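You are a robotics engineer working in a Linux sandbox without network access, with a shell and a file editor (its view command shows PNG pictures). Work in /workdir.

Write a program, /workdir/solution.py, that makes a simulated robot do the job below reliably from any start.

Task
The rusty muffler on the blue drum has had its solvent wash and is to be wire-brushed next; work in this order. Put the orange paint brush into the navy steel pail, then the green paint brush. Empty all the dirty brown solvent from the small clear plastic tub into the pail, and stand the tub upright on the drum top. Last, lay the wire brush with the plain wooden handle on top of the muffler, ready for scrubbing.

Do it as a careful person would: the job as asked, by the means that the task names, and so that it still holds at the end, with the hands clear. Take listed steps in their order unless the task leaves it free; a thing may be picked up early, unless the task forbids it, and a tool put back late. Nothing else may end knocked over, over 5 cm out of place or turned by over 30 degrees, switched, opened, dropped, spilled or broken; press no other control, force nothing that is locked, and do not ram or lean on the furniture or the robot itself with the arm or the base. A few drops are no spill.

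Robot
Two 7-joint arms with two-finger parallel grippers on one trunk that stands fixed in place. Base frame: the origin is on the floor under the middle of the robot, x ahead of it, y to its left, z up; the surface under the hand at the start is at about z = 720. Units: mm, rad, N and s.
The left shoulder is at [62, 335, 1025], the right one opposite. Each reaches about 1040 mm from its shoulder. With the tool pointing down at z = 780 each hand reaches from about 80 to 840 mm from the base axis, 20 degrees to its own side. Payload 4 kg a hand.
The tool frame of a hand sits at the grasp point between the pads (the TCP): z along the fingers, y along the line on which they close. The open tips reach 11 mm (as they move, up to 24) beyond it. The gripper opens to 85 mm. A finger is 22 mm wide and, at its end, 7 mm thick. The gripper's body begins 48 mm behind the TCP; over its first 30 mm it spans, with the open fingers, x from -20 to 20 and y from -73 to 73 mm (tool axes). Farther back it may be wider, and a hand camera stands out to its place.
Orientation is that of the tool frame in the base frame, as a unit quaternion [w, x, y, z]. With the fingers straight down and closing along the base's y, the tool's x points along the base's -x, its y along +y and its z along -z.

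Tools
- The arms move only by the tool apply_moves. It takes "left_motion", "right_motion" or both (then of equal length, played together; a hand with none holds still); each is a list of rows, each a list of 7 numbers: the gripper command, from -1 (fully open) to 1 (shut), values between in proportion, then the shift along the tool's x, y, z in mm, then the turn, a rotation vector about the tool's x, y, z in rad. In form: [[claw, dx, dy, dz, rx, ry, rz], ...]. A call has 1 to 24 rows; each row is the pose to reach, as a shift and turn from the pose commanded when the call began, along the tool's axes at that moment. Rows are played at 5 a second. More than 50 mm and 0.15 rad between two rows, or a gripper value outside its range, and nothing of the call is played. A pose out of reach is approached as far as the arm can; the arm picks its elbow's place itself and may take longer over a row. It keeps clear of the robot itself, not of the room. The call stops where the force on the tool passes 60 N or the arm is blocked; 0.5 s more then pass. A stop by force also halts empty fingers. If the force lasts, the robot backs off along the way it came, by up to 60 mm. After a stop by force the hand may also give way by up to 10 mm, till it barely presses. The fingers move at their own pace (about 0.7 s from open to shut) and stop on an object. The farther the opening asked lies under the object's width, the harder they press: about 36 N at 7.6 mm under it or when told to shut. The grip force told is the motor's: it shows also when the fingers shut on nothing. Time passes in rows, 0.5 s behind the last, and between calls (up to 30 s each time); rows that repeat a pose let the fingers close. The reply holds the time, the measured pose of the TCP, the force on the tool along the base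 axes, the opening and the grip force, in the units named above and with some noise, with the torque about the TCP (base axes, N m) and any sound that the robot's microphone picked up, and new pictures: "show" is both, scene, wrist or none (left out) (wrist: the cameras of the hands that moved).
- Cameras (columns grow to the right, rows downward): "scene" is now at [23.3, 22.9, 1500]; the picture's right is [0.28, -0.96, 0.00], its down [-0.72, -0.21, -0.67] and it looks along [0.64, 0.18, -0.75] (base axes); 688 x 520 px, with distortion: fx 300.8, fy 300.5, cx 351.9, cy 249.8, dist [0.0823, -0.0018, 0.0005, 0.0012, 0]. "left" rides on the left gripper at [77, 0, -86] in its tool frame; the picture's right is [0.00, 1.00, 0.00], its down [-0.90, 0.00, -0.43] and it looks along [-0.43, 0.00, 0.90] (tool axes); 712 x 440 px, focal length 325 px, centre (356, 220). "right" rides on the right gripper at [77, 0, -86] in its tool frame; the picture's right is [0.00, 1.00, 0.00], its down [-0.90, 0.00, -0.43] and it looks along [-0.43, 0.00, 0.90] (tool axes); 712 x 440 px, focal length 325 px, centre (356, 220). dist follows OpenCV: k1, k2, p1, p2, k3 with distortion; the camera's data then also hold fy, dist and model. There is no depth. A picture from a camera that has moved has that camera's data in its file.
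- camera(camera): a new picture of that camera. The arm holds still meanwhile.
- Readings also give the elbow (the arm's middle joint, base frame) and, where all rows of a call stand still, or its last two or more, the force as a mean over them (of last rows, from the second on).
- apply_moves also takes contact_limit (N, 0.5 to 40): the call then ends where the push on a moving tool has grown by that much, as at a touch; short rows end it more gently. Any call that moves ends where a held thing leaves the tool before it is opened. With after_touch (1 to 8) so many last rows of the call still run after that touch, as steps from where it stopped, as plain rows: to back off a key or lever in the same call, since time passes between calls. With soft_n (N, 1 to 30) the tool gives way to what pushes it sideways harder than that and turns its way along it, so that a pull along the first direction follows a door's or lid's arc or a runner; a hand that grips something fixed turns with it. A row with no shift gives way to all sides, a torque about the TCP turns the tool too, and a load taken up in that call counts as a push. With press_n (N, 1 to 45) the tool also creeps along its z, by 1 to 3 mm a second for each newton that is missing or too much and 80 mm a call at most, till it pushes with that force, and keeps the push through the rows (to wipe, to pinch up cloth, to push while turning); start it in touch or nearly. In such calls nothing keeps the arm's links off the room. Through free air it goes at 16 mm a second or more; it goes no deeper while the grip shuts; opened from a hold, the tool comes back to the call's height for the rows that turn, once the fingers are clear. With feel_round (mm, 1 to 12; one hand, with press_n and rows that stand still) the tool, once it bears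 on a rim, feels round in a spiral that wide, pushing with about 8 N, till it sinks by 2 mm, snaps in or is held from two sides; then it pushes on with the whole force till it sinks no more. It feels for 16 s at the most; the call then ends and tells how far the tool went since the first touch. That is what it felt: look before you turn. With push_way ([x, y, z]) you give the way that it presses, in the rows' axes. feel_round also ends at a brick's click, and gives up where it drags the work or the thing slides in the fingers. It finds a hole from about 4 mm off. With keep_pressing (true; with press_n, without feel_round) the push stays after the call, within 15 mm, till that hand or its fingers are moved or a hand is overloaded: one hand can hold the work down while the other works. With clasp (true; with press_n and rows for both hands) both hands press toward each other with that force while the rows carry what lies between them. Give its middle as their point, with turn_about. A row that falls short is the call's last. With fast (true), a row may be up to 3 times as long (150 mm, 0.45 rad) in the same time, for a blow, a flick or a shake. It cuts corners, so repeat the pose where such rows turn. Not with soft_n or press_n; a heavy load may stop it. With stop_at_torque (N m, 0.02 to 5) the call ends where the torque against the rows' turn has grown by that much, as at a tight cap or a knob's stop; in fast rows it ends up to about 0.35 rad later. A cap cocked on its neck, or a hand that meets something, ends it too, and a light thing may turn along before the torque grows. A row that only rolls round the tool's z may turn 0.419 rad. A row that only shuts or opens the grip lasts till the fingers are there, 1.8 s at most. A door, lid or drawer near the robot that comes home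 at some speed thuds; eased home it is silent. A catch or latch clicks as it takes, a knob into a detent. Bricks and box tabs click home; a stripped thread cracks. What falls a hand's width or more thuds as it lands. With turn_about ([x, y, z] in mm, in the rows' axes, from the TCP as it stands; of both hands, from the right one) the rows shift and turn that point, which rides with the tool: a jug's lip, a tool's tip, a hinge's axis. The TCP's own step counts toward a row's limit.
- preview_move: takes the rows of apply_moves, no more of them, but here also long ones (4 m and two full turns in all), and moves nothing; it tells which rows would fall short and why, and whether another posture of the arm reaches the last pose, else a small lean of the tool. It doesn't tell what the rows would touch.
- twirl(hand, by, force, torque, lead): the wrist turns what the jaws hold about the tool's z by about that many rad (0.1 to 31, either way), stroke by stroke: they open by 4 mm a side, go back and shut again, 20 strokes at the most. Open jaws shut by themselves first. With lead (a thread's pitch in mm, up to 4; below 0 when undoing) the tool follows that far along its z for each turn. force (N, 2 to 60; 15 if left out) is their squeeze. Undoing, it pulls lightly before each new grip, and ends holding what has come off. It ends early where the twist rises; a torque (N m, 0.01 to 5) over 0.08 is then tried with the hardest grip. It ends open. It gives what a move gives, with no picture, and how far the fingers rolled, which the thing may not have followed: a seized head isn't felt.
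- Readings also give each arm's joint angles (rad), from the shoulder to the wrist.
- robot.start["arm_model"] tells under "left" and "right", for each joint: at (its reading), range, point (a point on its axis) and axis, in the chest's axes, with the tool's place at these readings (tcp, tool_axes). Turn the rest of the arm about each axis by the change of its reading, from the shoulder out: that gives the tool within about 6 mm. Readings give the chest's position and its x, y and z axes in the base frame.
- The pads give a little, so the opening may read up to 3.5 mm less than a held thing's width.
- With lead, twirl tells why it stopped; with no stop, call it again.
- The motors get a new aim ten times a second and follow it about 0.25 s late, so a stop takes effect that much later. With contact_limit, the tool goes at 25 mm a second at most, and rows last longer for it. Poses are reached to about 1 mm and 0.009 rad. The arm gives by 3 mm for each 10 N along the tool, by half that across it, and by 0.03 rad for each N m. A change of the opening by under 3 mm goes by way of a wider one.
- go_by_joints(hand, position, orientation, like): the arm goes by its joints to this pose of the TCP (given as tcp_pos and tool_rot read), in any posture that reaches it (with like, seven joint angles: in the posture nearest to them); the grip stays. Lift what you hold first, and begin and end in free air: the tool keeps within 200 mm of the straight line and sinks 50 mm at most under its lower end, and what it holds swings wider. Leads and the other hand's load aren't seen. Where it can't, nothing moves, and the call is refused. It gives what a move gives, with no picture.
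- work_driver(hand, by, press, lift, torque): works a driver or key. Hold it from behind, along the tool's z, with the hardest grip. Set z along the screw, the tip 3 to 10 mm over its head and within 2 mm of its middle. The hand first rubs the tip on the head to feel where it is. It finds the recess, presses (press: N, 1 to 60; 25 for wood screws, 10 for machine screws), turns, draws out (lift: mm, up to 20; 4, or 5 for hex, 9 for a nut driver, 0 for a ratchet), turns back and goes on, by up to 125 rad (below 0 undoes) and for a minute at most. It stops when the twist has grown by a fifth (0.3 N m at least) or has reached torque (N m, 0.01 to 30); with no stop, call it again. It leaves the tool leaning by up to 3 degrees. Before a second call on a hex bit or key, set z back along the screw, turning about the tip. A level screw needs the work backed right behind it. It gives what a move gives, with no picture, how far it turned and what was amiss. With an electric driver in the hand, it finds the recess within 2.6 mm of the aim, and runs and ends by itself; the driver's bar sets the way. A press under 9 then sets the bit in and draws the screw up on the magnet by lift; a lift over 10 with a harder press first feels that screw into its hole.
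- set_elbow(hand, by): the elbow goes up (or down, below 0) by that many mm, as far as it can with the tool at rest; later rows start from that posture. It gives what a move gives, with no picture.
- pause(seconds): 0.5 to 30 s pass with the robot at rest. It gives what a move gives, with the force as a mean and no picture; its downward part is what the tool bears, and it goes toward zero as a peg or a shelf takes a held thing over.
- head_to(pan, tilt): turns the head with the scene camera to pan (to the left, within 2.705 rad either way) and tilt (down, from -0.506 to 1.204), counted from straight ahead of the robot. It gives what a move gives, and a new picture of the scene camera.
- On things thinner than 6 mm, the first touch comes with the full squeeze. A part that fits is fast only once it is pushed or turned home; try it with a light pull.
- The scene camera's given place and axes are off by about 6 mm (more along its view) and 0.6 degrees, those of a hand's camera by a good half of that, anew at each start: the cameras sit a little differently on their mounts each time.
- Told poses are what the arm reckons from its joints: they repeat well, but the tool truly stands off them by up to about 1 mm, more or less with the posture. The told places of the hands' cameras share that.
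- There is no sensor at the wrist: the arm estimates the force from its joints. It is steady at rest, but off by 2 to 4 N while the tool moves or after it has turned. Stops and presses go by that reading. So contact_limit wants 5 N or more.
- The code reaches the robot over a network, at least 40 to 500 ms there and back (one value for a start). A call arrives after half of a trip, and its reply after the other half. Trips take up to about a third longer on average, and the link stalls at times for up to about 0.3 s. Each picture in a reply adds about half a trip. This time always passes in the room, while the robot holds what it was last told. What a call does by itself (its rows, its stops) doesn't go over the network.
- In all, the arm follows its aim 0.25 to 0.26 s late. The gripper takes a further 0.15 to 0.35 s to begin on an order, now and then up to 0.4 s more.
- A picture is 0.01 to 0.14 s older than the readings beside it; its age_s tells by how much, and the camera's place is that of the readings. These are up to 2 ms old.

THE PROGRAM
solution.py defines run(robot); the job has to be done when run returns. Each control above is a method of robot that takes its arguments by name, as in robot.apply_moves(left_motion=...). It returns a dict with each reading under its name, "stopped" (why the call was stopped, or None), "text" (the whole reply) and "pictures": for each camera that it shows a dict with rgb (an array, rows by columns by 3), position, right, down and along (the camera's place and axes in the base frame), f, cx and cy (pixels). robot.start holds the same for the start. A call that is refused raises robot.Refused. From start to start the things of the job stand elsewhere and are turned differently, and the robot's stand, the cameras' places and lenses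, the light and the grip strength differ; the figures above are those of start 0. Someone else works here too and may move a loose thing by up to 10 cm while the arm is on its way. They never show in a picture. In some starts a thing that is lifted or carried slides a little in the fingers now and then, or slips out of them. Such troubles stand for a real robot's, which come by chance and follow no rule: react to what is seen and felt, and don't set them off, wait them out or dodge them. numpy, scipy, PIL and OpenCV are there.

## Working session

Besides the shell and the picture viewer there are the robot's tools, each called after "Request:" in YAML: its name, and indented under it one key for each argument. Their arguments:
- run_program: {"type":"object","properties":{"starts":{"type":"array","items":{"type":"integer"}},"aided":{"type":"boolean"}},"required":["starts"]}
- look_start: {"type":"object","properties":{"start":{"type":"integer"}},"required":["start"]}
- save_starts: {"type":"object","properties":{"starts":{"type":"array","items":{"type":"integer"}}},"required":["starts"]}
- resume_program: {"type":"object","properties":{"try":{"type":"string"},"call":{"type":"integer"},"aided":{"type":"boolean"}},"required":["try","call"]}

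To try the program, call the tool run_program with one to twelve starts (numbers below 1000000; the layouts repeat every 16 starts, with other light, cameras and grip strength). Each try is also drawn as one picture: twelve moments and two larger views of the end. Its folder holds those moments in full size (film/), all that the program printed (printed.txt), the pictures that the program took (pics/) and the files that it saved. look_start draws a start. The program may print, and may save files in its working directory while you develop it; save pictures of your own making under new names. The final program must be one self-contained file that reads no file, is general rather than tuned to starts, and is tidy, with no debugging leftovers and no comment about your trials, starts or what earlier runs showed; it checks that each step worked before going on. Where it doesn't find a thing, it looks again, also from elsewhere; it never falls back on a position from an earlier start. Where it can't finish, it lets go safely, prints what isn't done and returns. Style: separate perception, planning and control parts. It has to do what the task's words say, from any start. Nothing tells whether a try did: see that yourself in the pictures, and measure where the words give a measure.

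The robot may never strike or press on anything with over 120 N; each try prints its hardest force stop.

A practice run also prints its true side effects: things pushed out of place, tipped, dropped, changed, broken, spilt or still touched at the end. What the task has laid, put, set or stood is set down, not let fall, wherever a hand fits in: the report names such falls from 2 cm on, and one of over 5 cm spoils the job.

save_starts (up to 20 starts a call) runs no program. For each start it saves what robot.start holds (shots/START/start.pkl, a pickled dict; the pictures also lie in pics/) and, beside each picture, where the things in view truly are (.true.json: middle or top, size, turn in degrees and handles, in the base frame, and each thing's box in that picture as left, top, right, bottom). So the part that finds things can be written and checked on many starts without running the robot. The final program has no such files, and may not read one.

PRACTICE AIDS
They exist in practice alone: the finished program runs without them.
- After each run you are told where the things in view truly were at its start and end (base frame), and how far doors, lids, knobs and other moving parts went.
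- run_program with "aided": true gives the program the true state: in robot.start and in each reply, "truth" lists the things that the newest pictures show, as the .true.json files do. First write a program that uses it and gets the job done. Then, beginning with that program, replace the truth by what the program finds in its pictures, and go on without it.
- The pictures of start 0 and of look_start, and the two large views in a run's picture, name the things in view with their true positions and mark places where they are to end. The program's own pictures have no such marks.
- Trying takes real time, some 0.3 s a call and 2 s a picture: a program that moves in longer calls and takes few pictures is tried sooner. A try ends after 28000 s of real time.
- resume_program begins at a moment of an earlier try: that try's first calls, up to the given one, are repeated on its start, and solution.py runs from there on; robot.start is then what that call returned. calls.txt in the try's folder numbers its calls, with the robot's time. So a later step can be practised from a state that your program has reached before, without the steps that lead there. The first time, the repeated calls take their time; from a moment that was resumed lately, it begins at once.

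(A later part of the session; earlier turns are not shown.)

```bash
cd /workdir; cat src/3_planning.py
```

```text
# ======================================================================================
# Planning
# ======================================================================================

SAFE_Z = 1030.0                 # an empty hand may swing freely at this height


class Arm:
    """An arm's kinematics, for stacks of joint angles (n, 7)."""
    LEVER = 300.0               # weighs lengths against angles

    def __init__(self, start, side):
        model = start["arm_model"][side]
        chest = shift(*start["chest position"])
        chest[:3, :3] = np.transpose(start["chest axes"])
        self.side = side
        self.home = np.array(model["at"])
        self.low, self.high = np.transpose(model["range"])
        self.points = carry(chest, model["point"])
        self.axes = np.array(model["axis"]) @ chest[:3, :3].T
        self.axes /= np.linalg.norm(self.axes, axis=1, keepdims=True)
        self.crosses = [np.cross(np.eye(3), axis) for axis in self.axes]
        self.tool = chest @ shift(*model["tcp"])
        self.tool[:3, :3] = Rotation.from_matrix(chest[:3, :3] @ np.transpose(model["tool_axes"])).as_matrix()
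        self.shoulder = self.points[1]

    def bearing_to(self, pose):
        return bearing(pose[:3, 3] - self.shoulder)

    def forward(self, joints):
        """The tool's poses, and the joints' points and axes."""
        rotation, offset = np.tile(np.eye(3), (len(joints), 1, 1)), np.zeros((len(joints), 3))
        points, axes = [], []
        for point, axis, cross, angle in zip(self.points, self.axes, self.crosses, (joints - self.home).T):
            points.append(rotation @ point + offset)
            axes.append(rotation @ axis)
            angle = angle[:, None, None]
            rotation = rotation @ (np.eye(3) + np.sin(angle) * cross + (1 - np.cos(angle)) * (cross @ cross))
            offset = points[-1] - rotation @ point
        moved = np.tile(np.eye(4), (len(joints), 1, 1))
        moved[:, :3, :3], moved[:, :3, 3] = rotation, offset
        return moved @ self.tool, np.stack(points, 1), np.stack(axes, 1)

    def toward(self, joints, goals, rounds):
        """Goes toward the goals by the least joint motion, as the real arm does."""
        for _ in range(rounds):
            tool, points, axes = self.forward(joints)
            twist = Rotation.from_matrix(goals[..., :3, :3] @ np.swapaxes(tool[:, :3, :3], 1, 2)).as_rotvec()
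            error = np.c_[(goals[..., :3, 3] - tool[:, :3, 3]) / self.LEVER, twist]
            slopes = np.concatenate([np.cross(axes, tool[:, None, :3, 3] - points) / self.LEVER, axes], 2)
            step = (slopes @ np.linalg.solve(np.swapaxes(slopes, 1, 2) @ slopes + 5e-4 * np.eye(6), error[..., None]))
            joints = joints + step[..., 0] / np.maximum(1, 2 * np.abs(step).max(1))
        return joints

    def strain(self, joints, goals):
        """How awkward postures are; infinite where they miss the goal, pass a limit or crowd the robot."""
        tool, points, _ = self.forward(joints)
        gap, twist = apart(tool, goals)
        margin = np.minimum(joints - self.low, self.high - joints).min(1)
        elbow, wrist = points[:, 3], points[:, 5]
        parts = np.stack([elbow, (elbow + wrist) / 2, wrist, (wrist + tool[:, :3, 3]) / 2, tool[:, :3, 3]], 1)
        posts = np.array([[0, 0], self.shoulder[:2] * [1, -1]])         # the trunk and the other shoulder
        room = np.linalg.norm(parts[:, :, None, :2] - posts, axis=-1).min((1, 2))
        strain = (np.maximum(0, 1 - margin / 0.6) ** 2 * 3 + np.maximum(0, 300 - room) / 100
                  + np.maximum(0, 1150 - elbow[:, 2]) / 100 + np.maximum(0, 0.3 - np.abs(joints[:, 5])))
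        possible = (gap < 3) & (twist < 1) & (margin > 0.08) & (room > 190) & (elbow[:, 2] > 980)
        return np.where(possible, strain, np.inf)

    def postures(self, goal, count=5):
        """Some unlike, easy postures that reach the goal."""
        joints = np.random.default_rng(0).uniform(self.low, self.high, (80, 7)) * [0.4, 0.6, 0.4, 1, 0.4, 1, 1]
        joints = wrapped(self.toward(joints, goal, 25), 2 * np.pi)
        costs = self.strain(joints, goal) + 0.2 * np.abs(joints[:, [0, 2, 4]]).sum(1)
        chosen = []
        for index in np.argsort(costs)[:np.isfinite(costs).sum()]:
            if all(np.abs(joints[index] - other).max() > 0.5 for other in chosen):
                chosen.append(joints[index])
        return chosen[:count]

    def path_costs(self, joints, paths):
        """What it takes to follow paths (n, k, 4, 4) from these postures; infinite where the arm can't."""
        joints = np.array(joints, float)
        worst, travel = np.zeros(len(joints)), np.zeros(len(joints))
        for a, b in zip(np.swapaxes(paths, 0, 1), np.swapaxes(paths, 0, 1)[1:]):
            gap, twist = apart(a, b)
            steps = int(max(gap.max() / 50, twist.max() / 10)) + 1
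            for step in range(1, steps + 1):
                live = np.isfinite(worst)
                if not live.any():
                    return worst
                goals = blend(a[live], b[live], step / steps)
                reached = self.toward(joints[live], goals, 3)
                travel[live] += np.abs(reached - joints[live]).max(1)
                worst[live] = np.maximum(worst[live], self.strain(reached, goals))
                joints[live] = reached
        return worst + 0.05 * travel


@dataclass
class Option:
    """One way to do a step: the tool's path, how little it is liked, and what the step needs to know of it."""
    arm: Arm
    path: list
    cost: float = 0.0
    choice: object = None
    joints: np.ndarray = field(default=None, repr=False)      # the posture to begin in


def cheapest(options):
    """Of options that have their first postures, the best that the arms can follow, or None."""
    best, least = None, np.inf
    for arm in dict.fromkeys(option.arm for option in options):
        own = [option for option in options if option.arm is arm]
        costs = arm.path_costs([option.joints for option in own], np.array([option.path for option in own]))
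        costs += [option.cost for option in own]
        if costs.min() < least:
            best, least = own[costs.argmin()], costs.min()
    return best


def best_from_here(options, pose, joints):
    """The best of the options for an arm that stands at this pose, or None."""
    best = cheapest([Option(option.arm, [pose] + option.path, option.cost, option, joints) for option in options])
    return best and best.choice


def best_from_any_posture(options):
    """The best of the options, with the posture to begin it in, or None."""
    postures, placed = {}, []
    for option in options:
        key = option.arm, option.path[0].tobytes()
        if key not in postures:
            postures[key] = option.arm.postures(option.path[0])
        placed += [Option(option.arm, option.path, option.cost + 0.05 * rank, option.choice, joints)
                   for rank, joints in enumerate(postures[key])]
    return cheapest(placed)


def avoiding(options, grips):
    """The options, with those liked less that would grip as one of these grips did."""
    for option, grip in product(options, grips):
        option.cost += 2 * any(close_to(pose, grip, 20, 30) for pose in option.path[:3])
    return options


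def pointing(yaw, pitch):
    """The tool pointing down with its camera toward a bearing; the pitch swings the fingers that way."""
    return turn(z=yaw) @ turn(y=-pitch) @ turn(x=180)


def fingertips(yaw, pitch):
    """The tool pointing so, with the tips of its nearly shut fingers standing on the origin."""
    corner_drop = FINGER_HALF_WIDTH * abs(np.sin(np.radians(pitch)))
    return shift(z=corner_drop) @ pointing(yaw, pitch) @ shift(z=-PINCH_DEPTH)


def viewpoint(point, yaw, pitch, distance):
    """The tool's pose from which its camera sees a point in the part of the picture that the fingers leave free."""
    sight = CAMERA_MOUNT @ turn(x=12) @ shift(z=distance)
    return shift(*point) @ pointing(yaw, pitch) @ shift(*-sight[:3, 3])


def view_options(arm, point, distance, yaws):
    options = []
    for yaw, pitch in product(yaws, (15, 0, 30, 42, 54)):
        pose = viewpoint(point, yaw, pitch, distance)
        options.append(Option(arm, [at_height(pose, max(SAFE_Z, pose[2, 3])), pose], abs(pitch - 15) / 30))
    return options


def side_viewpoints(tool, thing):
    """The tool turned about a thing's x axis, for other looks at it; those nearest to the robot first."""
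    poses = [thing @ turn(x=angle) @ inverse(thing) @ tool for angle in (-24, 24, -16, 16)]
    return sorted(poses, key=lambda pose: np.linalg.norm(pose[:2, 3]))


def placed(pose, spheres):
    """Takes spheres (x, y, z, radius) out of the frame of a pose."""
    return np.c_[carry(pose, spheres[:, :3]), spheres[:, 3]]


def gap_between(spheres, others):
    return (cdist(spheres[:, :3], others[:, :3]) - spheres[:, 3:] - others[:, 3]).min(initial=np.inf)


def gap_to_wall(spheres, rim, inner, outer):
    """The gap between spheres and the round wall under a rim."""
    half = (outer - inner) / 2
    local = spheres[:, :3] - rim[:3, 3]
    beside = np.maximum(np.abs(np.linalg.norm(local[:, :2], axis=1) - inner - half) - half, 0)
    return (np.hypot(beside, np.maximum(local[:, 2] - 2, 0)) - spheres[:, 3]).min()


def crowding(gap, liked=20.0):
    """The cost of a gap: 0 if it is as wide as liked, 1 at a touch."""
    return max(0.0, 1 - gap / liked)


def muffler_spheres():
    half_x, half_y, radius = MUFFLER_HALF
    box = [(x * (half_x - radius), y * (half_y - radius), 0, radius + 3)
           for x, y in product(np.linspace(-1, 1, 5), repeat=2)]
    pipe = np.vstack([np.linspace(a, b, 5) for a, b in zip(MUFFLER_PIPE, MUFFLER_PIPE[1:])])
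    return np.vstack([box, np.insert(pipe, 2, 0, axis=1)])


def tub_spheres():
    points = np.vstack([edges(rectangle(*TUB_FOOT, 4), 15), edges(rectangle(*TUB_RIM, TUB_RIM_Z / 2), 15),
                        edges(rectangle(*TUB_RIM, TUB_RIM_Z), 15)])[:, :3]
    return np.c_[points, np.full(len(points), 3.0)]


TUB_SPHERES = tub_spheres()
SHAPES = {MUFFLER: muffler_spheres(), TUB: TUB_SPHERES,
          WIRE_BRUSH: np.array([(x, 0, -6, 15) for x in np.linspace(-105, 105, 15)]),
          **{outline: brush.spheres() for brush, outline in OUTLINES.items()}}


def pick_path(grip):
    return [at_height(backed_off(grip, 150), SAFE_Z), backed_off(grip, 110), grip]


def points_away(arm, grip):
    """Whether the fingers point away from the arm's shoulder, as they must to reach far."""
    return abs(wrapped(bearing(grip[:, 2]) - arm.bearing_to(grip))) < 70


def backed_off(grip, distance):
    """The pose above a grip, and part of the way back along the fingers."""
    return shift(*(grip[:3, 2] * [-0.8, -0.8, 0] + [0, 0, 1]) * distance) @ grip


def delivery(arm, lead, target, finish, cost=0.0):
    """The option to take a held thing along the lead and then through poses given in a target's frame."""
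    return Option(arm, lead + [target @ pose for pose in finish], cost, finish)


# ---- Paint brushes

BRUSH_OPENING, BRUSH_RELEASE = 40.0, 34.0
BRUSH_LIFT = 40.0
BRUSH_CARRY_Z = PAIL_RIM_Z + 70
BRUSH_DESCENT = ((22, PAIL_DEPTH + 35, 42), (16, 90, 40), (11, 25, 32))      # off the wall, off the floor, least slope


@dataclass
class Bench:
    """What is in the way on the bench."""
    pail: np.ndarray
    drum: np.ndarray
    around: np.ndarray          # the spheres of the other things

    def gap_to_pail(self, spheres):
        return gap_to_wall(spheres, self.pail, 0, PAIL_OUTER)

    def gap(self, spheres):
        return min(self.gap_to_pail(spheres), gap_to_wall(spheres, self.drum, 0, DRUM_OUTER),
                   gap_between(spheres, self.around))

    def room_for(self, grip, opening=BRUSH_OPENING):
        """The least gap that the hand has on its way down to a grip."""
        hand = hand_spheres(opening)
        return self.gap(np.vstack([placed(backed_off(grip, distance), hand) for distance in (0, 35, 70, 110)]))

    def bears(self, spheres):
        return (spheres[:, :2] > self.drum[:2, 3] + BENCH_CORNER).all()


def brush_grasp(along=0, lean=15, camera=180):
    """Pinches the handle with the fingertips just off the bench. The hand leans toward the bearing of its camera."""
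    return shift(along, 0, 1 - BRUSH_HALF_THICKNESS) @ fingertips(camera, -lean)


def brush_finishes(brush, grasp, inside):
    """Ways (cost, tool's poses) into the pail: steeply down, bristles first, then flatter till the brush spans it.

    They keep clear of the wall and of the spheres inside; all is in the pail's frame.
    """
    descent = [brush.over_floor(off_wall, lift, max(slope, slope_of(brush.rest()) + 4))
               for off_wall, lift, slope in BRUSH_DESCENT] + [brush.rest()]
    swept = descent + [blend(a, b, 0.5) for a, b in zip(descent[1:], descent[2:])]
    hand = np.vstack([placed(pose @ grasp, hand_spheres(BRUSH_RELEASE)) for pose in swept])
    both = np.vstack([hand, *(placed(pose, brush.spheres()) for pose in swept)])
    finishes = []
    for heading in range(0, 360, 15):
        gaps = gap_to_wall(hand, np.eye(4), PAIL_INNER, PAIL_OUTER), gap_between(placed(turn(z=heading), both), inside)
        if min(gaps) > 0:
            finishes.append((3 * sum(map(crowding, gaps)), [turn(z=heading) @ pose @ grasp for pose in descent]))
    return finishes


def brush_carry_options(arm, pose, grasp, pail, finishes):
    """Paths from where a brush lies or is held, over the rim and down into the pail."""
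    options = []
    start = np.r_[pose[:2, 3], max(pose[2, 3], BRUSH_CARRY_Z)]
    for cost, finish in finishes:
        above = pail @ finish[0] @ inverse(grasp)
        short_way = wrapped(yaw_of(above) - yaw_of(pose))
        for swing in (short_way, short_way - np.copysign(360, short_way)):
            if abs(swing) < 250:
                lead = [shift(*start + share * (above[:3, 3] - start)) @ turn(z=yaw_of(pose) + share * swing)
                        @ turn(y=np.interp(share ** 2, (0, 1), (slope_of(pose), slope_of(above)))) @ grasp
                        for share in (0, 0.25, 0.5, 0.75)]
                options.append(delivery(arm, lead, pail, finish, cost))
    return options


def brush_pick_options(arms, brush, pose, bench, inside):
    """Whole paths from over the bench into the pail, for the grasps that leave the most room; none if it is cramped."""
    if bench.gap_to_pail(placed(pose, brush.spheres())) < 3:
        return []
    grasps = []
    for along, lean in product((0, brush.belly), (15, 25, 7, -3)):
        grasp = brush_grasp(along, lean)
        gap = bench.room_for(pose @ grasp)
        finishes = brush_finishes(brush, grasp, inside)
        if gap > 0 and finishes:
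            grasps.append((2 * crowding(gap) + abs(lean - 15) / 25 + abs(along) / 30, grasp, finishes))
    grasps.sort(key=lambda item: item[0] + min(cost for cost, _ in item[2]))
    return [Option(arm, pick_path(pose @ grasp) + way.path, cost + way.cost, grasp)
            for (cost, grasp, finishes), arm in product(grasps[:4], arms)
            for way in brush_carry_options(arm, pose, grasp, bench.pail, finishes)]


def can_take(arms, brush, pose, bench, inside):
    """Whether a hand can take a brush straight from this pose into the pail."""
    return best_from_any_posture(brush_pick_options(arms, brush, pose, bench, inside)) is not None


def free_places(arms, brush, pose, bench, inside):
    """The nearest poses (cost, pose) on the bench from which a brush can be taken with room to spare."""
    spheres = brush.spheres()
    steps = range(-120, 121, 40)
    places = []
    for x, y, swing in product(steps, steps, (0, -30, 30, -60, 60)):
        place = shift(x, y) @ pose @ turn(z=swing)
        there = placed(place, spheres)
        if bench.bears(there) and min(bench.gap(there), bench.room_for(place @ brush_grasp())) > 15:
            places.append((np.hypot(x, y) / 100 + abs(swing) / 60, place))
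    places.sort(key=lambda item: item[0])
    return list(islice(((cost, place) for cost, place in places if can_take(arms, brush, place, bench, inside)), 8))


def brush_freeing_options(arms, brush, pose, bench, inside):
    """Paths that take an awkwardly lying brush by any grasp, low over the bench to a free place."""
    spheres = brush.spheres()
    least_gap = min(0, bench.gap_to_pail(placed(pose, spheres)))
    places = free_places(arms, brush, pose, bench, inside)
    options = []
    for along, lean, camera in product((0, brush.belly), (0, 15), (0, 180)):
        grasp, opening = brush_grasp(along, lean, camera), 2 * brush.half_width(along) + 11
        gap = bench.room_for(pose @ grasp, opening)
        both = np.vstack([spheres, placed(grasp, hand_spheres(opening))])
        for cost, place in places:
            way = [shift(z=BRUSH_LIFT) @ blend(pose, place, share) for share in np.linspace(0, 1, 5)]
            passes = all(bench.gap_to_pail(placed(step, both)) >= least_gap for step in way[1:])
            if gap > -9 and passes and bench.room_for(place @ grasp) > 5:
                path = pick_path(pose @ grasp) + [way[0] @ grasp, way[-1] @ grasp, place @ grasp]
                options += [Option(arm, path, cost + 4 * crowding(gap), (grasp, opening, place)) for arm in arms]
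    return options


# ---- The tub

TUB_OPENING = 32.0
GRAVITY = 9810.0
STREAM_SPEEDS = (110.0, 210.0)                                  # with which the solvent leaves the lip, in mm/s
STREAM_OFF_RIM = 24.0
LIP_RANGE = 54                                                  # how far the lip may be off the pail's middle
TILTS = (0, 15, 30, 42, 54, 66, 78, 90, 105)                    # the stages of pouring
FLOW_BEGINS, FLOW_ENDS = TILTS.index(30), TILTS.index(78)       # between these the tub tips slowly


@dataclass
class TubHold:
    """A way to hold the tub and to pour from it."""
    grasp: np.ndarray
    corner: np.ndarray          # the frame of the corner to pour over, with x along the held wall
    away: int                   # the sign of the turn about z that leads away from the held wall


def tub_holds():
    """Ways (cost, hold) to pinch a wall, with the hand leaning back along that wall."""
    bites = {45: 15.0, 35: 18.0, 52: 10.0}      # for each pitch, how far under the rim the TCP can get
    for quarter, side, pitch, along in product(range(4), (-1, 1), bites, (-5, -25)):
        half_x, half_y = TUB_RIM[::-1] if quarter % 2 else TUB_RIM
        frame = turn(z=90 * quarter)
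        wall = shift(along, side * half_y, TUB_RIM_Z) @ turn(x=-side * TUB_TAPER)
        corner = shift(half_x - 2, -side * (half_y - 2), TUB_RIM_Z)
        yield (quarter % 2 + abs(pitch - 45) / 20 + abs(along) / 50,
               TubHold(frame @ wall @ shift(z=-bites[pitch]) @ pointing(0, pitch), frame @ corner, -side))


def top_of(inside):
    """The height over the pail's rim that clears the spheres inside."""
    return inside[:, 2:].sum(1).max(initial=10)


def pour_finish(hold, skew, heading, top):
    """The tool's poses for each tilt, with the lip over the origin and all of the tub above the top.

    The skew is the angle between the held wall and the way that the tub tips. The fingers keep their heading.
    """
    lip = hold.corner @ turn(z=hold.away * skew)
    tool = inverse(lip) @ hold.grasp
    corners = carry(inverse(lip), np.vstack([rectangle(*TUB_FOOT), rectangle(*TUB_RIM, TUB_RIM_Z)]))
    poses = []
    for tilt in TILTS:
        lowest = carry(turn(y=tilt), corners)[:, 2].min()
        height = top + np.interp(tilt, (0, 40), (40, 24)) - lowest
        tipped = turn(y=tilt) @ tool
        poses.append(shift(z=height) @ turn(z=heading - bearing(tipped[:, 2])) @ tipped)
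    return poses


def stream_spheres(hold, finish):
    """Spheres along the arcs in which the solvent falls from the lip while the tool goes through these poses."""
    arcs = np.array([(speed * np.sqrt(2 * fall / GRAVITY), 0, -fall, 4)
                     for speed, fall in product(STREAM_SPEEDS, range(45, 226, 15))])
    lips = [pose @ inverse(hold.grasp) @ hold.corner for pose in finish[FLOW_BEGINS + 1:FLOW_ENDS]]
    return np.vstack([placed(shift(*lip[:3, 3]) @ turn(z=bearing(lip[:, 2])), arcs) for lip in lips])


def lip_places(stream, inside):
    """Some unlike places (cost, pose) for the lip over the pail: the best to miss the rim and the spheres inside."""
    rim = np.insert(circle(PAIL_INNER), 3, 0, axis=1)
    places = []
    for x, y in product(range(-LIP_RANGE, LIP_RANGE + 1, 9), repeat=2):
        falling = stream + (x, y, 0, 0)
        if np.hypot(x, y) <= LIP_RANGE and (spare := gap_between(falling, rim) - STREAM_OFF_RIM) > 0:
            places.append((4 * crowding(gap_between(falling, inside), 14) + 2 * crowding(spare), shift(x, y)))
    return unlike(places, 40, 0)


def pour_options(arm, hold, pail, inside):
    """Paths that empty the tub into the pail, past the spheres inside, off which the stream could splash."""
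    options = []
    for skew, aside in product((45, 55, 65, 72), (0, -15, 15, -30)):
        finish = pour_finish(hold, skew, arm.bearing_to(pail) + aside, top_of(inside))
        options += [delivery(arm, [], pail, [place @ pose for pose in finish], cost + ((skew - 45) / 18) ** 2)
                    for cost, place in lip_places(stream_spheres(hold, finish), inside)]
    return options


def tub_lift_path(grip, top):
    """Straight off the drum, then back toward the robot and up over everything."""
    return [shift(z=45) @ grip, shift(z=45) @ backed_off(grip, top - BENCH_Z)]


def tub_grip_options(arms, tub, top, around):
    """Paths that pinch a wall, with the fingers pointing away from the robot, and lift the tub."""
    options = []
    for (cost, hold), arm in product(tub_holds(), arms):
        grip = tub @ hold.grasp
        gap = gap_between(placed(grip, hand_spheres(TUB_OPENING)), around)
        if gap > -5 and points_away(arm, grip):
            options.append(Option(arm, pick_path(grip) + tub_lift_path(grip, top), cost + 2 * crowding(gap, 30), hold))
    return options


def room_on_drum(tub, drum):
    """The gap between the tub's foot and the drum's rim."""
    foot = carry(tub, rectangle(*TUB_FOOT)) - drum[:3, 3]
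    return DRUM_INNER - np.linalg.norm(foot[:, :2], axis=1).max()


def tub_fits(tub, drum, muffler):
    """Whether the tub could stand there: on the drum, and beside the muffler."""
    beside = gap_between(placed(tub, TUB_SPHERES), placed(muffler, SHAPES[MUFFLER]))
    return min(room_on_drum(tub, drum), beside) > -20


def tub_stand_options(arm, origin, grasp, drum, around, top):
    """Paths down to the freest places on the drum near where the tub stood."""
    options = []
    for x, y in product((0, -8, 8, -20, 20, -40, 40, -70, 70, -100, 100), repeat=2):
        stand = shift(*origin[:2, 3] + (x, y), BENCH_Z) @ turn(z=yaw_of(origin))
        spheres = np.vstack([placed(stand, TUB_SPHERES), placed(stand @ grasp, hand_spheres(TUB_OPENING))])
        gap = min(room_on_drum(stand, drum), gap_between(spheres, around))
        if gap > -8 and room_on_drum(stand, drum) > 7:
            options.append(Option(arm, tub_lift_path(stand @ grasp, top)[::-1] + [stand @ grasp],
                                  4 * crowding(gap, 16) + np.hypot(x, y) / 20, stand))
    return sorted(options, key=lambda option: option.cost)[:20]


def followed_by(options, sequels):
    """Each option joined with each of the options that a function gives for it."""
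    return [Option(first.arm, first.path + second.path, first.cost + second.cost, first.choice)
            for first in options for second in sequels(first)]


# ---- The wire brush

WIRE_OPENING = 56.0
WIRE_CARRY_HEIGHT = 65.0                    # of the wood over the muffler
ON_MUFFLER = shift(z=MUFFLER_TOP)           # its point of balance is to lie over this place, in the muffler's frame
WIRE_GRIP_PLACES = {WIRE_BRUSH: (42, 25, -20, -50, -70), WIRE_BRUSH_ON_SIDE: (-15, -45, -70),
                    WIRE_BRUSH_ON_BACK: (-10, -50, -70)}
WIRE_SKEWS = (0, -13, 13, -26, 26)


@dataclass
class WireHold:
    """A way to hold the wire brush. Where the fingers come aslant, they turn it into line as they shut."""
    approach: np.ndarray        # the grasp before they shut
    grasp: np.ndarray           # and after
    opening: float
    height: float               # how low over the muffler the wood has to go for the brush to bear


def off_the_pipe(brush, muffler):
    """Whether a supposed wire brush lies elsewhere than along the muffler's pipe, which looks much like it."""
    pipe = carry(muffler, edges(MUFFLER_PIPE * [1, 1, 0], 10, closed=False)[:, :3])
    return np.median(cdist(placed(brush, SHAPES[WIRE_BRUSH])[:, :2], pipe[:, :2]).min(1)) > 30


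def wire_lay_options(arm, tool, hold, muffler):
    """Paths that lay the brush level on the muffler's box."""
    brush = tool @ inverse(hold.grasp)
    lift = max(0, (muffler @ ON_MUFFLER)[2, 3] + WIRE_CARRY_HEIGHT - brush[2, 3])
    options = []
    for swing in range(-120, 121, 10):
        laid = ON_MUFFLER @ turn(z=yaw_of(brush) + swing - yaw_of(muffler)) @ shift(x=-WIRE_BALANCE) @ hold.grasp
        finish = [shift(z=height) @ laid for height in (WIRE_CARRY_HEIGHT, hold.height)]
        options.append(delivery(arm, [shift(z=lift) @ tool], muffler, finish))
    return options


def wire_grip_options(arms, outline, brush, drum, around):
    """Grips on the wood, best near the point of balance: held by its handle, the brush may droop in the fingers."""
    least_room = min(0, gap_between(placed(brush, SHAPES[WIRE_BRUSH]), around))
    options = []
    for along, yaw, pitch, skew in product(WIRE_GRIP_PLACES[outline], (0, 180), (45, 52, 35, 20), WIRE_SKEWS):
        room_below = (brush @ shift(x=along))[2, 3] - BENCH_Z - 3
        grasp = shift(along, 0, -np.clip(room_below, 10, 18)) @ fingertips(yaw, pitch)
        turned = shift(x=grasp[0, 3]) @ turn(z=skew) @ shift(x=-grasp[0, 3])
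        hold = WireHold(turned @ grasp, grasp, WIRE_OPENING + 0.6 * abs(skew), outline.z - BENCH_Z - 8)
        hand = placed(brush @ hold.approach, hand_spheres(hold.opening))
        gap = min(gap_between(hand, around), gap_to_wall(hand, drum, DRUM_INNER, DRUM_OUTER))
        if gap > -3 and gap_between(placed(brush @ turned, SHAPES[WIRE_BRUSH]), around) > least_room - 3:
            cost = (2 * crowding(gap, 8) + abs(pitch - 45) / 25 + abs(skew) / 6
                    + abs(along - WIRE_BALANCE) / 60 + 2 * (along < 0))
            options += [Option(arm, pick_path(brush @ hold.approach), cost, hold) for arm in arms
                        if points_away(arm, brush @ hold.approach)]
    return options
```

```bash
cd /workdir; cat src/1_geometry.py src/2_perception.py
```

```text
"""Puts the paint brushes into the pail, empties the tub into it and lays the wire brush on the muffler.

Lengths are in mm and angles in degrees (joint angles in rad). A pose is a 4 x 4 matrix in the
base frame, and a grasp is the tool's pose in the frame of the thing that it holds.
"""
from contextlib import suppress
from dataclasses import dataclass, field, replace
from functools import partial
from itertools import combinations, islice, product

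import cv2
import numpy as np
from scipy.ndimage import map_coordinates
from scipy.optimize import least_squares
from scipy.spatial.distance import cdist
from scipy.spatial.transform import Rotation


class Failure(Exception):
    """A step can't be finished."""


class Setback(Failure):
    """An attempt went wrong, and another one may work."""


# ======================================================================================
# Geometry
# ======================================================================================

def shift(x=0.0, y=0.0, z=0.0):
    pose = np.eye(4)
    pose[:3, 3] = x, y, z
    return pose


def turn(x=0.0, y=0.0, z=0.0):
    """The pose that turns by the rotation vector (x, y, z)."""
    pose = np.eye(4)
    pose[:3, :3] = cv2.Rodrigues(np.radians([x, y, z]))[0]
    return pose


def inverse(pose):
    return np.linalg.inv(pose)


def carry(pose, points):
    """Takes points (n, 3) out of the frame of a pose, or of each of a stack of poses."""
    return np.asarray(points, float) @ np.swapaxes(pose[..., :3, :3], -1, -2) + pose[..., None, :3, 3]


def bearing(vector):
    return np.degrees(np.arctan2(vector[1], vector[0]))


def yaw_of(pose):
    return bearing(pose[:, 0])


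def slope_of(pose):
    """How steeply the x axis points down."""
    return np.degrees(np.arctan2(-pose[2, 0], np.hypot(*pose[:2, 0])))


def stands_upright(pose):
    return pose[2, 2] > np.cos(np.radians(4))


def wrapped(angle, period=360.0):
    """The same angle, within half a period of zero."""
    return (angle + period / 2) % period - period / 2


def apart(a, b):
    """The distance and the angle between two poses, or two stacks of poses."""
    cosine = (np.sum(a[..., :3, :3] * b[..., :3, :3], axis=(-1, -2)) - 1) / 2
    return np.linalg.norm(a[..., :3, 3] - b[..., :3, 3], axis=-1), np.degrees(np.arccos(np.clip(cosine, -1, 1)))


def close_to(a, b, distance, angle):
    gap, twist = apart(a, b)
    return gap <= distance and twist <= angle


def unlike(candidates, distance, angle):
    """Candidates (cost, pose), the cheapest first, without those that are close to a cheaper one."""
    kept = []
    for cost, pose in sorted(candidates, key=lambda candidate: candidate[0]):
        if not any(close_to(pose, other, distance, angle) for _, other in kept):
            kept.append((cost, pose))
    return kept


def blend(a, b, share):
    """The pose, or stack of poses, that lies this share of the straight way from a to b."""
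    twist = Rotation.from_matrix(np.swapaxes(a[..., :3, :3], -1, -2) @ b[..., :3, :3]).as_rotvec()
    pose = a + share * (b - a)
    pose[..., :3, :3] = a[..., :3, :3] @ Rotation.from_rotvec(share * twist).as_matrix()
    return pose


def at_height(pose, z):
    return shift(z=z - pose[2, 3]) @ pose


def circle(radius, count=48):
    angles = np.linspace(0, 2 * np.pi, count, endpoint=False)
    return np.c_[radius * np.cos(angles), radius * np.sin(angles), np.zeros(count)]


def rectangle(half_x, half_y, z=0.0):
    return np.array([[half_x, -half_y, z], [half_x, half_y, z], [-half_x, half_y, z], [-half_x, -half_y, z]])


# ======================================================================================
# The things and the hand
# ======================================================================================

BENCH_Z = 720.0                 # the drum's top is level with the bench
BENCH_AREA = (200, 720, -380, 680)
DRUM_AREA = (550, 1250, -400, 500)
BENCH_CORNER = (-640.0, -250.0)         # from the drum's middle to a point just inside the bench's near right corner

# The frames of the pail and of the drum lie in the middle of their rims.
PAIL_RIM_Z, PAIL_DEPTH = 869.0, 147.0
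PAIL_INNER, PAIL_OUTER = 92.0, 100.0
DRUM_RIM_Z = 733.0
DRUM_INNER, DRUM_OUTER = 277.0, 293.0

# The tub's frame lies in the middle of its foot, with x along its length.
TUB_FOOT, TUB_RIM = (78.0, 46.5), (82.5, 51.0)
TUB_RIM_Z, SOLVENT_DEPTH, TUB_TAPER = 56.5, 8.0, 7.0

# The muffler's frame lies in the middle of its box, with x away from the bent pipe.
MUFFLER_HALF, MUFFLER_TOP = (93.0, 103.0, 34.5), 29.0
MUFFLER_PIPE = np.array([[-100, 3, 12], [-160, -3, 12], [-190, 12, 12], [-204, 45, 13],
                         [-198, 80, 14], [-170, 110, 15], [-50, 147, 18], [100, 194, 20]], float)  # x, y, radius

# The wire brush's frame lies in the middle of its wood, with x toward its head. A profile is (x, half width).
WIRE_BALANCE = 33.0
WIRE_TOP_PROFILE = ((-120, 8), (-113, 13), (-70, 13.5), (-35, 12), (0, 15), (115, 15), (121, 10))
WIRE_SIDE_PROFILE = ((-120, 6), (-113, 7), (115, 7), (121, 6))
WIRE_HANDLE_PROFILE = (*WIRE_TOP_PROFILE[:-2], (14, 15))        # the wood that shows when the bristles point up


@dataclass(frozen=True)
class PaintBrush:
    """Its frame lies in the middle of the handle's neck, with x toward the bristles."""
    name: str
    profile: tuple              # (x, half width) along the coloured handle
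    belly: float                # x of the handle's thickest part
    foot: float                 # x of the bristles' end

    def over_floor(self, off_wall, lift, slope):
        """Its pose in the pail's frame, with the bristles' end this far off the wall and the floor."""
        return (shift(PAIL_INNER - off_wall, 0, lift - PAIL_DEPTH) @ turn(y=slope)
                @ shift(-self.foot, 0, BRUSH_HALF_THICKNESS))

    def rest(self):
        """Its pose when it spans the pail, with the handle on the wall or the rim. There it has no room to slide."""
        play = 5
        span = 2 * (PAIL_INNER - play)
        slope = min(np.arccos(span / (self.foot - self.profile[0][0])), np.arctan2(PAIL_DEPTH + 4, span))
        return self.over_floor(play, 1, np.degrees(slope))

    def half_width(self, x):
        return float(np.interp(x, *np.array(self.profile).T))

    def spheres(self):
        return np.array([(x, side * (self.half_width(x) - 7), 0, 7)
                         for x in np.linspace(self.profile[0][0] + 7, self.foot - 7, 18) for side in (-1, 0, 1)])


BRUSH_HALF_THICKNESS = 6.0
ORANGE = PaintBrush("orange paint brush", ((-80.5, 2), (-73, 7), (-58, 11), (-42, 12), (-10, 7.5), (14, 7.5), (28, 14),
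                                           (37, 15)), -42.0, 107.0)
GREEN = PaintBrush("green paint brush", ((-115.5, 2.5), (-105, 8), (-85, 12.5), (-55, 14), (-5, 9.5), (18, 9.5),
                                         (42, 23), (59, 23.5)), -55.0, 127.0)

FINGER_HALF_WIDTH = 11.0
PINCH_DEPTH = 23.5              # how far the nearly shut fingers reach beyond the TCP
CAMERA_MOUNT = shift(77, 0, -86) @ turn(y=-25.5) @ turn(z=90)


def finger_reach(opening):
    """How far the fingertips reach beyond the TCP."""
    return float(np.interp(opening, (0, 30, 50, 70, 85), (24, 23, 20.5, 16, 11)))


def hand_spheres(opening):
    """Spheres (x, y, z, radius) that cover the fingers, the camera and the wrist, in the tool frame."""
    half = opening / 2
    side = np.array([[0, half + 2, finger_reach(opening) - 11, 12], [0, half + 5, -10, 13], [0, half + 10, -32, 19],
                     [0, half / 2 + 30, -57, 28], [0, 42, -80, 33], [55, 22, -165, 32]])
    middle = [[0, 0, -75, 30], [0, 0, -110, 42], [80, 0, -95, 26]] + [[0, 0, -z, 48] for z in (160, 210, 260, 310)]
    return np.vstack([side, side * [1, -1, 1, 1], middle])


# ======================================================================================
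# Perception
# ======================================================================================

class View:
    """A picture with its camera. Give a hand's opening, and its fingers are masked out."""

    def __init__(self, picture, correction=np.eye(4), opening=None):
        self.told = np.eye(4)
        self.told[:3] = np.array([picture[key] for key in ("right", "down", "along", "position")], float).T
        self.pose = self.told @ correction
        self.focal = np.array([picture["f"], picture.get("fy", picture["f"])])
        self.centre = np.array([picture["cx"], picture["cy"]]) - 0.5
        self.distortion = picture.get("dist", np.zeros(5))
        self.rgb = np.asarray(picture["rgb"], np.uint8)
        self.smooth = (cv2.GaussianBlur(self.rgb.astype(np.float32), (0, 0), 0.8) + 10) / 255
        self.free = np.ones(self.rgb.shape[:2], np.uint8)
        if opening is not None:
            self._mask_fingers(opening)

    def _mask_fingers(self, opening):
        half, reach = opening / 2, finger_reach(opening)
        boxes = [((-11, 11), (half, half + 8), (reach - 38, reach)),
                 ((-19, 19), (half, half + 24), (-48, reach - 38)),
                 ((-20, 20), (half, 73), (-75, reach - 58)),
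                 ((-20, 20), (0, 73), (-75, -50))]
        tool = self.told @ inverse(CAMERA_MOUNT)
        for box, side in product(boxes, (1, -1)):
            corners = self.pixels(carry(tool, np.array(list(product(*box))) * [1, side, 1]))
            cv2.fillConvexPoly(self.free, cv2.convexHull(corners.astype(np.int32)), 0)
        self.free = cv2.erode(self.free, np.ones((21, 21), np.uint8))

    def pixels(self, points):
        local = (points - self.pose[:3, 3]) @ self.pose[:3, :3]
        x, y = np.moveaxis(np.clip(local[..., :2] / np.maximum(local[..., 2:], 1e-6), -3, 3), -1, 0)
        k1, k2, p1, p2, k3 = self.distortion
        r = x * x + y * y
        radial = 1 + r * (k1 + r * (k2 + r * k3))
        bent = [x * radial + 2 * p1 * x * y + p2 * (r + 2 * x * x), y * radial + 2 * p2 * x * y + p1 * (r + 2 * y * y)]
        return np.stack(bent, -1) * self.focal + self.centre

    def shade(self, colour):
        """How much each pixel has of a colour, which is a function of red, green and blue."""
        return np.where(self.free > 0, colour(*np.moveaxis(self.smooth, -1, 0)), np.nan)

    def sample(self, image, points):
        """The image's values where these points show; NaN where they are out of sight."""
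        return map_coordinates(image, np.moveaxis(self.pixels(points), -1, 0)[::-1], order=1, cval=np.nan)

    def pixel_size(self, point):
        return np.linalg.norm(point - self.pose[:3, 3]) / self.focal[0]


def edges(corners, spacing, closed=True):
    """Points and normals (n, 6) along a line of corners; the thing's colour lies to its left."""
    corners = np.asarray(corners, float)
    found = []
    for a, b in zip(corners, np.roll(corners, -1, 0) if closed else corners[1:]):
        length = np.linalg.norm((b - a)[:2])
        count = max(1, round(length / spacing))
        normal = np.array([b[1] - a[1], a[0] - b[0], 0]) / length
        found += [np.r_[a + (b - a) * (k + 0.5) / count, normal] for k in range(count)]
    return np.array(found)


def profile_edges(profile, z, spacing):
    return edges([(x, -w, z) for x, w in profile] + [(x, w, z) for x, w in profile[::-1]], spacing)


def stick_edges(profile):
    """The edges of a long, plain thing. They lie closer at its ends, which alone tell where it lies lengthwise."""
    ends = [edges([(x, -np.sign(x) * width, 0), (x, np.sign(x) * width, 0)], 3, closed=False)
            for x, width in (profile[0], profile[-1])]
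    return np.vstack([profile_edges(profile, 0, 6), *ends])


def band_edges(inner, outer, spacing):
    return np.vstack([edges(outer, spacing), edges(inner[::-1], spacing)])


def muffler_edges():
    line = MUFFLER_PIPE * [1, 1, 0]
    right = np.cross(np.gradient(line, axis=0), [0, 0, 1])
    right *= MUFFLER_PIPE[:, 2:] / np.linalg.norm(right, axis=1, keepdims=True)
    return np.vstack([edges(rectangle(*MUFFLER_HALF[:2]), 14), edges(line + right, 18, closed=False),
                      edges((line - right)[::-1], 18, closed=False)])


@dataclass(frozen=True, eq=False, repr=False)
class Outline:
    """How a thing is known: by edges across which a colour drops."""
    name: str
    edges: np.ndarray
    colour: object
    contrast: float             # the least drop that counts as an edge
    depth: float                # how far to either side of an edge the colour is taken
    z: float                    # the height of its frame as it stands
    area: tuple                 # where to search: x from, x to, y from, y to
    period: float = 360.0       # it looks the same after this turn; 0 if it is round
    slack: float = 2.5          # how far an edge may lie off the outline
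    enough: float = 0.8         # the share of the edges in sight that has to be there
    lenience: float = 0.0       # how much less is enough right where it is expected
    flank: float = 0.0          # the height of its sides, which show from aslant
    leans: tuple = ()           # how it may lean, as poses in the frame that it has when level


def brightness(r, g, b):
    return np.log(r * g * b) / 3


def pale_wood(r, g, b):
    return np.log(r * g / b ** 1.3)


OUTLINES = {
    ORANGE: Outline(ORANGE.name, profile_edges(ORANGE.profile, 2, 4),
                    lambda r, g, b: np.maximum(np.minimum(r - b, 2 * (r - g)), 0.04),
                    0.06, 3.5, BENCH_Z + BRUSH_HALF_THICKNESS, BENCH_AREA, slack=3),
    GREEN: Outline(GREEN.name, profile_edges(GREEN.profile, 2, 5),
                   lambda r, g, b: np.maximum(1.3 * (g - np.maximum(r, b)), 0.04),
                   0.06, 3.5, BENCH_Z + BRUSH_HALF_THICKNESS, BENCH_AREA, slack=3),
}
PAIL = Outline("pail", band_edges(circle(PAIL_INNER), circle(PAIL_OUTER), 20), lambda r, g, b: np.log(r ** 1.5 / b),
               0.12, 3.0, PAIL_RIM_Z, BENCH_AREA, period=0, enough=0.6)
DRUM = Outline("drum", band_edges(circle(DRUM_INNER), circle(DRUM_OUTER), 50), lambda r, g, b: np.log(b / r),
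               0.12, 6.0, DRUM_RIM_Z, DRUM_AREA, period=0, slack=5, enough=0.4)
SOLVENT = Outline("tub of solvent", edges(rectangle(*TUB_FOOT, SOLVENT_DEPTH), 6),
                  lambda r, g, b: np.log(r ** 0.5 / g / b),
                  0.28, 3.5, BENCH_Z, DRUM_AREA, period=180, slack=3.5, enough=0.62)
TUB = Outline("tub", band_edges(rectangle(*np.add(TUB_RIM, 0.5), TUB_RIM_Z),
                                rectangle(*np.add(TUB_RIM, 5.5), TUB_RIM_Z), 8), brightness,
              0.03, 2.0, BENCH_Z, DRUM_AREA, period=180, slack=1.5, enough=0.55,
              leans=tuple(shift(z=TUB_RIM_Z + 8) @ turn(x=roll) @ shift(z=-TUB_RIM_Z) for roll in (-10, 10)))
WIRE_BRUSH = Outline("wire brush", stick_edges(WIRE_TOP_PROFILE), pale_wood,
                     0.18, 4.0, BENCH_Z + 28, DRUM_AREA, enough=0.72, lenience=0.12, flank=9)
WIRE_BRUSH_ON_SIDE = replace(WIRE_BRUSH, edges=stick_edges(WIRE_SIDE_PROFILE), z=BENCH_Z + 15,
                             period=180, slack=3.5, flank=16)
WIRE_BRUSH_ON_BACK = replace(WIRE_BRUSH, edges=stick_edges(WIRE_HANDLE_PROFILE), z=BENCH_Z + 8, enough=0.8)
WIRE_OUTLINES = WIRE_BRUSH, WIRE_BRUSH_ON_SIDE, WIRE_BRUSH_ON_BACK
MUFFLER = Outline("muffler", muffler_edges(), lambda r, g, b: np.log(r * b / g ** 2),
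                  0.05, 8.0, BENCH_Z + MUFFLER_HALF[2], DRUM_AREA, slack=8, enough=0.66, flank=20)

SEARCH_CELL = 3.0


def search(view, outline, area, z):
    """The few level poses at which the outline matches the picture best."""
    points, normals = outline.edges[:, :3], outline.edges[:, 3:]
    size = np.linalg.norm(points[:, :2], axis=1).max()
    depth = max(outline.depth, SEARCH_CELL)
    border = int((size + depth) / SEARCH_CELL) + 2
    xs, ys = (low + SEARCH_CELL * np.arange(-border, (high - low) // SEARCH_CELL + border)
              for low, high in (area[:2], area[2:]))
    plane = np.stack(np.broadcast_arrays(xs[:, None], ys[None], z + points[:, 2].mean()), -1)
    top = view.sample(view.shade(outline.colour), plane).astype(np.float32) / (2 * outline.contrast)
    rows, columns = len(xs) - 2 * border, len(ys) - 2 * border
    peaks = []
    for yaw in np.arange(0, outline.period or 1, np.degrees(2.5 * depth / size)):
        cells = [np.rint(carry(turn(z=yaw), points + side * depth * normals)[:, :2] / SEARCH_CELL).astype(int) + border
                 for side in (-1, 1)]
        score = np.zeros((rows, columns), np.float32)
        for (i, j), (k, m) in zip(*cells):
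            drop = top[i:i + rows, j:j + columns] - top[k:k + rows, m:m + columns]
            score += np.clip(cv2.patchNaNs(drop, 0), -1, 1)
        i, j = np.unravel_index(score.argmax(), score.shape)
        peaks.append((-score[i, j], shift(xs[i + border], ys[j + border], z) @ turn(z=yaw)))
    return [pose for _, pose in unlike(peaks, 20, 20)[:3]]


def fit(view, outline, pose, reach=8.0):
    """Shifts and turns the outline in its plane, onto the picture's edges.

    Gives its pose, the share of its edges that are in sight and the share that are there.
    """
    image = view.shade(outline.colour)
    points, normals = outline.edges[:, :3], outline.edges[:, 3:]
    facing_away = np.sum((points - carry(inverse(pose), view.pose[None, :3, 3])) * normals, axis=1)
    points = points + np.outer(np.sign(facing_away), [0, 0, outline.flank / 2])
    tangents = np.cross([0, 0, 1], normals)
    pixel = view.pixel_size(pose[:3, 3])
    slack = outline.slack + 0.7 * pixel
    stride = max(outline.depth, 2.2 * pixel) / 8
    kernel = np.sin(np.linspace(-np.pi, np.pi, 25))
    kernel /= np.abs(kernel).sum() / 2
    for span in (slack + reach, slack + reach, slack + reach / 2, 2 * slack, 2 * slack):
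        count = int(span / stride) + 1
        offsets = stride * np.arange(-count - 12, count + 13)
        across = view.sample(image, carry(pose, points[:, None] + offsets[:, None] * normals[:, None]))
        drops = -np.lib.stride_tricks.sliding_window_view(across, len(kernel), axis=1) @ kernel
        in_sight = np.isfinite(drops[:, count])
        drops = np.nan_to_num(drops, nan=-1.0)
        miss = stride * (drops.argmax(1) - count)
        strong = in_sight & (drops.max(1) > outline.contrast)
        sheets = np.cross(tangents, points - carry(inverse(pose), view.pose[None, :3, 3]))
        sheets /= np.linalg.norm(sheets, axis=1, keepdims=True)
        errors = miss * np.sum(sheets * normals, axis=1)
        slopes = np.c_[sheets[:, :2], np.radians(np.cross(points, sheets)[:, 2])]
        step = np.zeros(3)
        for scale in (span, span / 2, span / 4, slack / 2):
            weighted = slopes.T * strong / (1 + ((errors - slopes @ step) / scale) ** 2)
            step = np.linalg.solve(weighted @ slopes + 0.3 * np.eye(3), weighted @ errors)
        pose = pose @ shift(*step[:2]) @ turn(z=step[2])
    return pose, in_sight.mean(), np.mean(strong & (np.abs(miss) <= slack))


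def locate(view, outline, guess=None, least_in_sight=0.6, possible=lambda pose: True):
    """The pose of a thing, or None.

    With a guess, it is sought nearby at that height and slope, and another place has to match clearly better.
    """
    def matches(poses, bonus=0.0, lenience=0.0):
        fits = [fit(view, outline, pose) for pose in poses]
        return [(there - 0.5 * in_sight + bonus, pose) for pose, in_sight, there in fits
                if in_sight >= least_in_sight and there >= (outline.enough - lenience) * in_sight and possible(pose)]

    def like_guess(pose):
        flipped = outline.period == 180 and abs(wrapped(yaw_of(pose) - yaw_of(guess))) > 90
        return pose @ turn(z=180 * flipped) @ turn(y=slope_of(guess))

    if guess is None:
        found = matches(search(view, outline, outline.area, outline.z))
    else:
        x, y, z = guess[:3, 3]
        area = x - 130, x + 130, y - 130, y + 130
        nearby = [like_guess(pose) for pose in search(view, outline, area, outline.z if outline.leans else z)]
        found = (matches([guess], bonus=0.1, lenience=outline.lenience) + matches(nearby)
                 + matches([pose @ lean for pose, lean in product(nearby, outline.leans)], bonus=-0.03))
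    return max(found, key=lambda match: match[0])[1] if found else None


def holds_solvent(view, tub):
    """Whether brown solvent shows in the tub at this pose."""
    _, in_sight, there = fit(view, SOLVENT, tub)
    return there > SOLVENT.enough * in_sight


def locate_any(view, outlines, guess, possible):
    """The one of a thing's outlines that shows best and its pose, or two Nones."""
    def margin(match):
        _, in_sight, there = fit(view, *match)
        return there - match[0].enough * in_sight

    found = [(outline, locate(view, outline, guess, possible=possible)) for outline in outlines]
    return max((match for match in found if match[1] is not None), key=margin, default=(None, None))


def triangulated(views, poses):
    """The pose of a long thing with its true height and slope, from where it seems to lie in two views."""
    eyes = np.array([view.pose[:3, 3] for view in views])
    sheets = np.array([np.cross(pose[:3, 0], pose[:3, 3] - eye) for pose, eye in zip(poses, eyes)])
    along, middle = poses[0][:3, 0], poses[0][:3, 3]
    middle, ahead = (np.linalg.solve([*sheets, along], [*np.sum(sheets * eyes, axis=1), along @ middle + step])
                     for step in (0, 1))
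    axis = (ahead - middle) / np.linalg.norm(ahead - middle)
    return shift(*middle) @ turn(z=bearing(axis)) @ turn(y=-np.degrees(np.arcsin(axis[2])))


def wire_brush_in_space(above, seeming, aside):
    """The wire brush's true pose or None, from its seeming pose in a view from above and a view from aside."""
    rough = [replace(outline, enough=outline.enough - 0.15, lenience=0) for outline in WIRE_OUTLINES]
    _, second = locate_any(aside, rough, seeming, lambda pose: close_to(pose, seeming, 70, 20))
    if second is None:
        return None
    pose = triangulated((above, aside), (seeming, second))
    return pose if 0 < pose[2, 3] - BENCH_Z < 120 and abs(slope_of(pose)) < 30 else None


def heading_in_pail(view, brush, pail):
    """Which way the bristles of a brush in the pail point, or None if its handle doesn't show in there."""
    coloured = (np.nan_to_num(view.shade(OUTLINES[brush].colour)) > 0.13).astype(float)
    cell = 2.0
    grid = np.array([(x, y, -30) for x, y in product(np.arange(-PAIL_INNER, PAIL_INNER, cell), repeat=2)
                     if np.hypot(x, y) < PAIL_INNER - 8])
    if np.nansum(view.sample(coloured, carry(pail, grid))) * cell ** 2 < 350:
        return None
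    handle = carry(brush.rest(), OUTLINES[brush].edges[:, :3] * [1, 0.5, 0])
    return max(range(0, 360, 3),
               key=lambda heading: np.nansum(view.sample(coloured, carry(pail @ turn(z=heading), handle))))


def bench_texture(view, grid):
    """The fine pattern of the bench at the points of a grid, evened out in contrast; NaN where it is out of sight."""
    grey = view.sample(view.shade(brightness), grid).astype(np.float32)
    fine = grey - cv2.blur(cv2.patchNaNs(grey.copy(), 0), (11, 11))
    fine[cv2.dilate(np.isnan(grey).astype(np.uint8), np.ones((11, 11), np.uint8)) > 0] = np.nan
    return np.tanh(fine / 0.05)


def bench_matches(views):
    """For patches of the bench that show in two views: both cameras' poses, and the rays in their own axes."""
    cell, half, reach = 1.5, 14, 14
    xs, ys = np.arange(*BENCH_AREA[:2], cell), np.arange(*BENCH_AREA[2:], cell)
    grid = np.stack(np.broadcast_arrays(xs[:, None], ys[None], BENCH_Z), -1)
    border = half + reach
    places = list(product(*(range(border, len(axis) - border, half) for axis in (xs, ys))))
    poses, rays = [], []
    for (a, first), (b, second) in combinations([(view, bench_texture(view, grid)) for view in views], 2):
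        for i, j in places:
            patch = np.s_[i - half:i + half + 1, j - half:j + half + 1]
            if np.isnan(first[patch] + second[patch]).any():
                continue
            window = np.nan_to_num(second[i - border:i + border + 1, j - border:j + border + 1])
            likeness = cv2.matchTemplate(window, first[patch], cv2.TM_CCOEFF_NORMED)
            k, m = np.unravel_index(likeness.argmax(), likeness.shape)
            if likeness[k, m] > 0.5 and 0 < min(k, m) and max(k, m) < 2 * reach:
                before, peak, after = np.array([likeness[k - 1:k + 2, m], likeness[k, m - 1:m + 2]]).T
                offset = np.array([k, m]) - reach + (after - before) / (4 * peak - 2 * (before + after) + 1e-9)
                poses.append([a.pose, b.pose])
                rays.append([carry(inverse(a.pose), [grid[i, j]]),
                             carry(inverse(b.pose), [grid[i, j] + np.r_[cell * offset, 0]])])
    return np.reshape(poses, (-1, 2, 4, 4)), np.reshape(rays, (-1, 2, 3))


def mount_correction(views):
    """How a hand's camera sits off its told pose, or None: rays to the same patch have to meet on the bench."""
    def misses(change):
        cameras = poses @ shift(*change[:3]) @ turn(*change[3:])
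        ways = np.einsum("nkij,nkj->nki", cameras[..., :3, :3], rays)
        hits = cameras[..., :2, 3] + ways[..., :2] * (BENCH_Z - cameras[..., 2, 3:]) / ways[..., 2:]
        return np.r_[np.diff(hits, axis=1).ravel(), change / usual]

    poses, rays = bench_matches(views)
    if len(poses) < 40:
        return None
    usual = np.array([4, 4, 4, 0.4, 0.4, 0.4])
    change = np.zeros(6)
    for scale in (4, 1.5, 0.5):
        change = least_squares(misses, change, x_scale=usual, loss="cauchy", f_scale=scale).x
    return shift(*change[:3]) @ turn(*change[3:])
```

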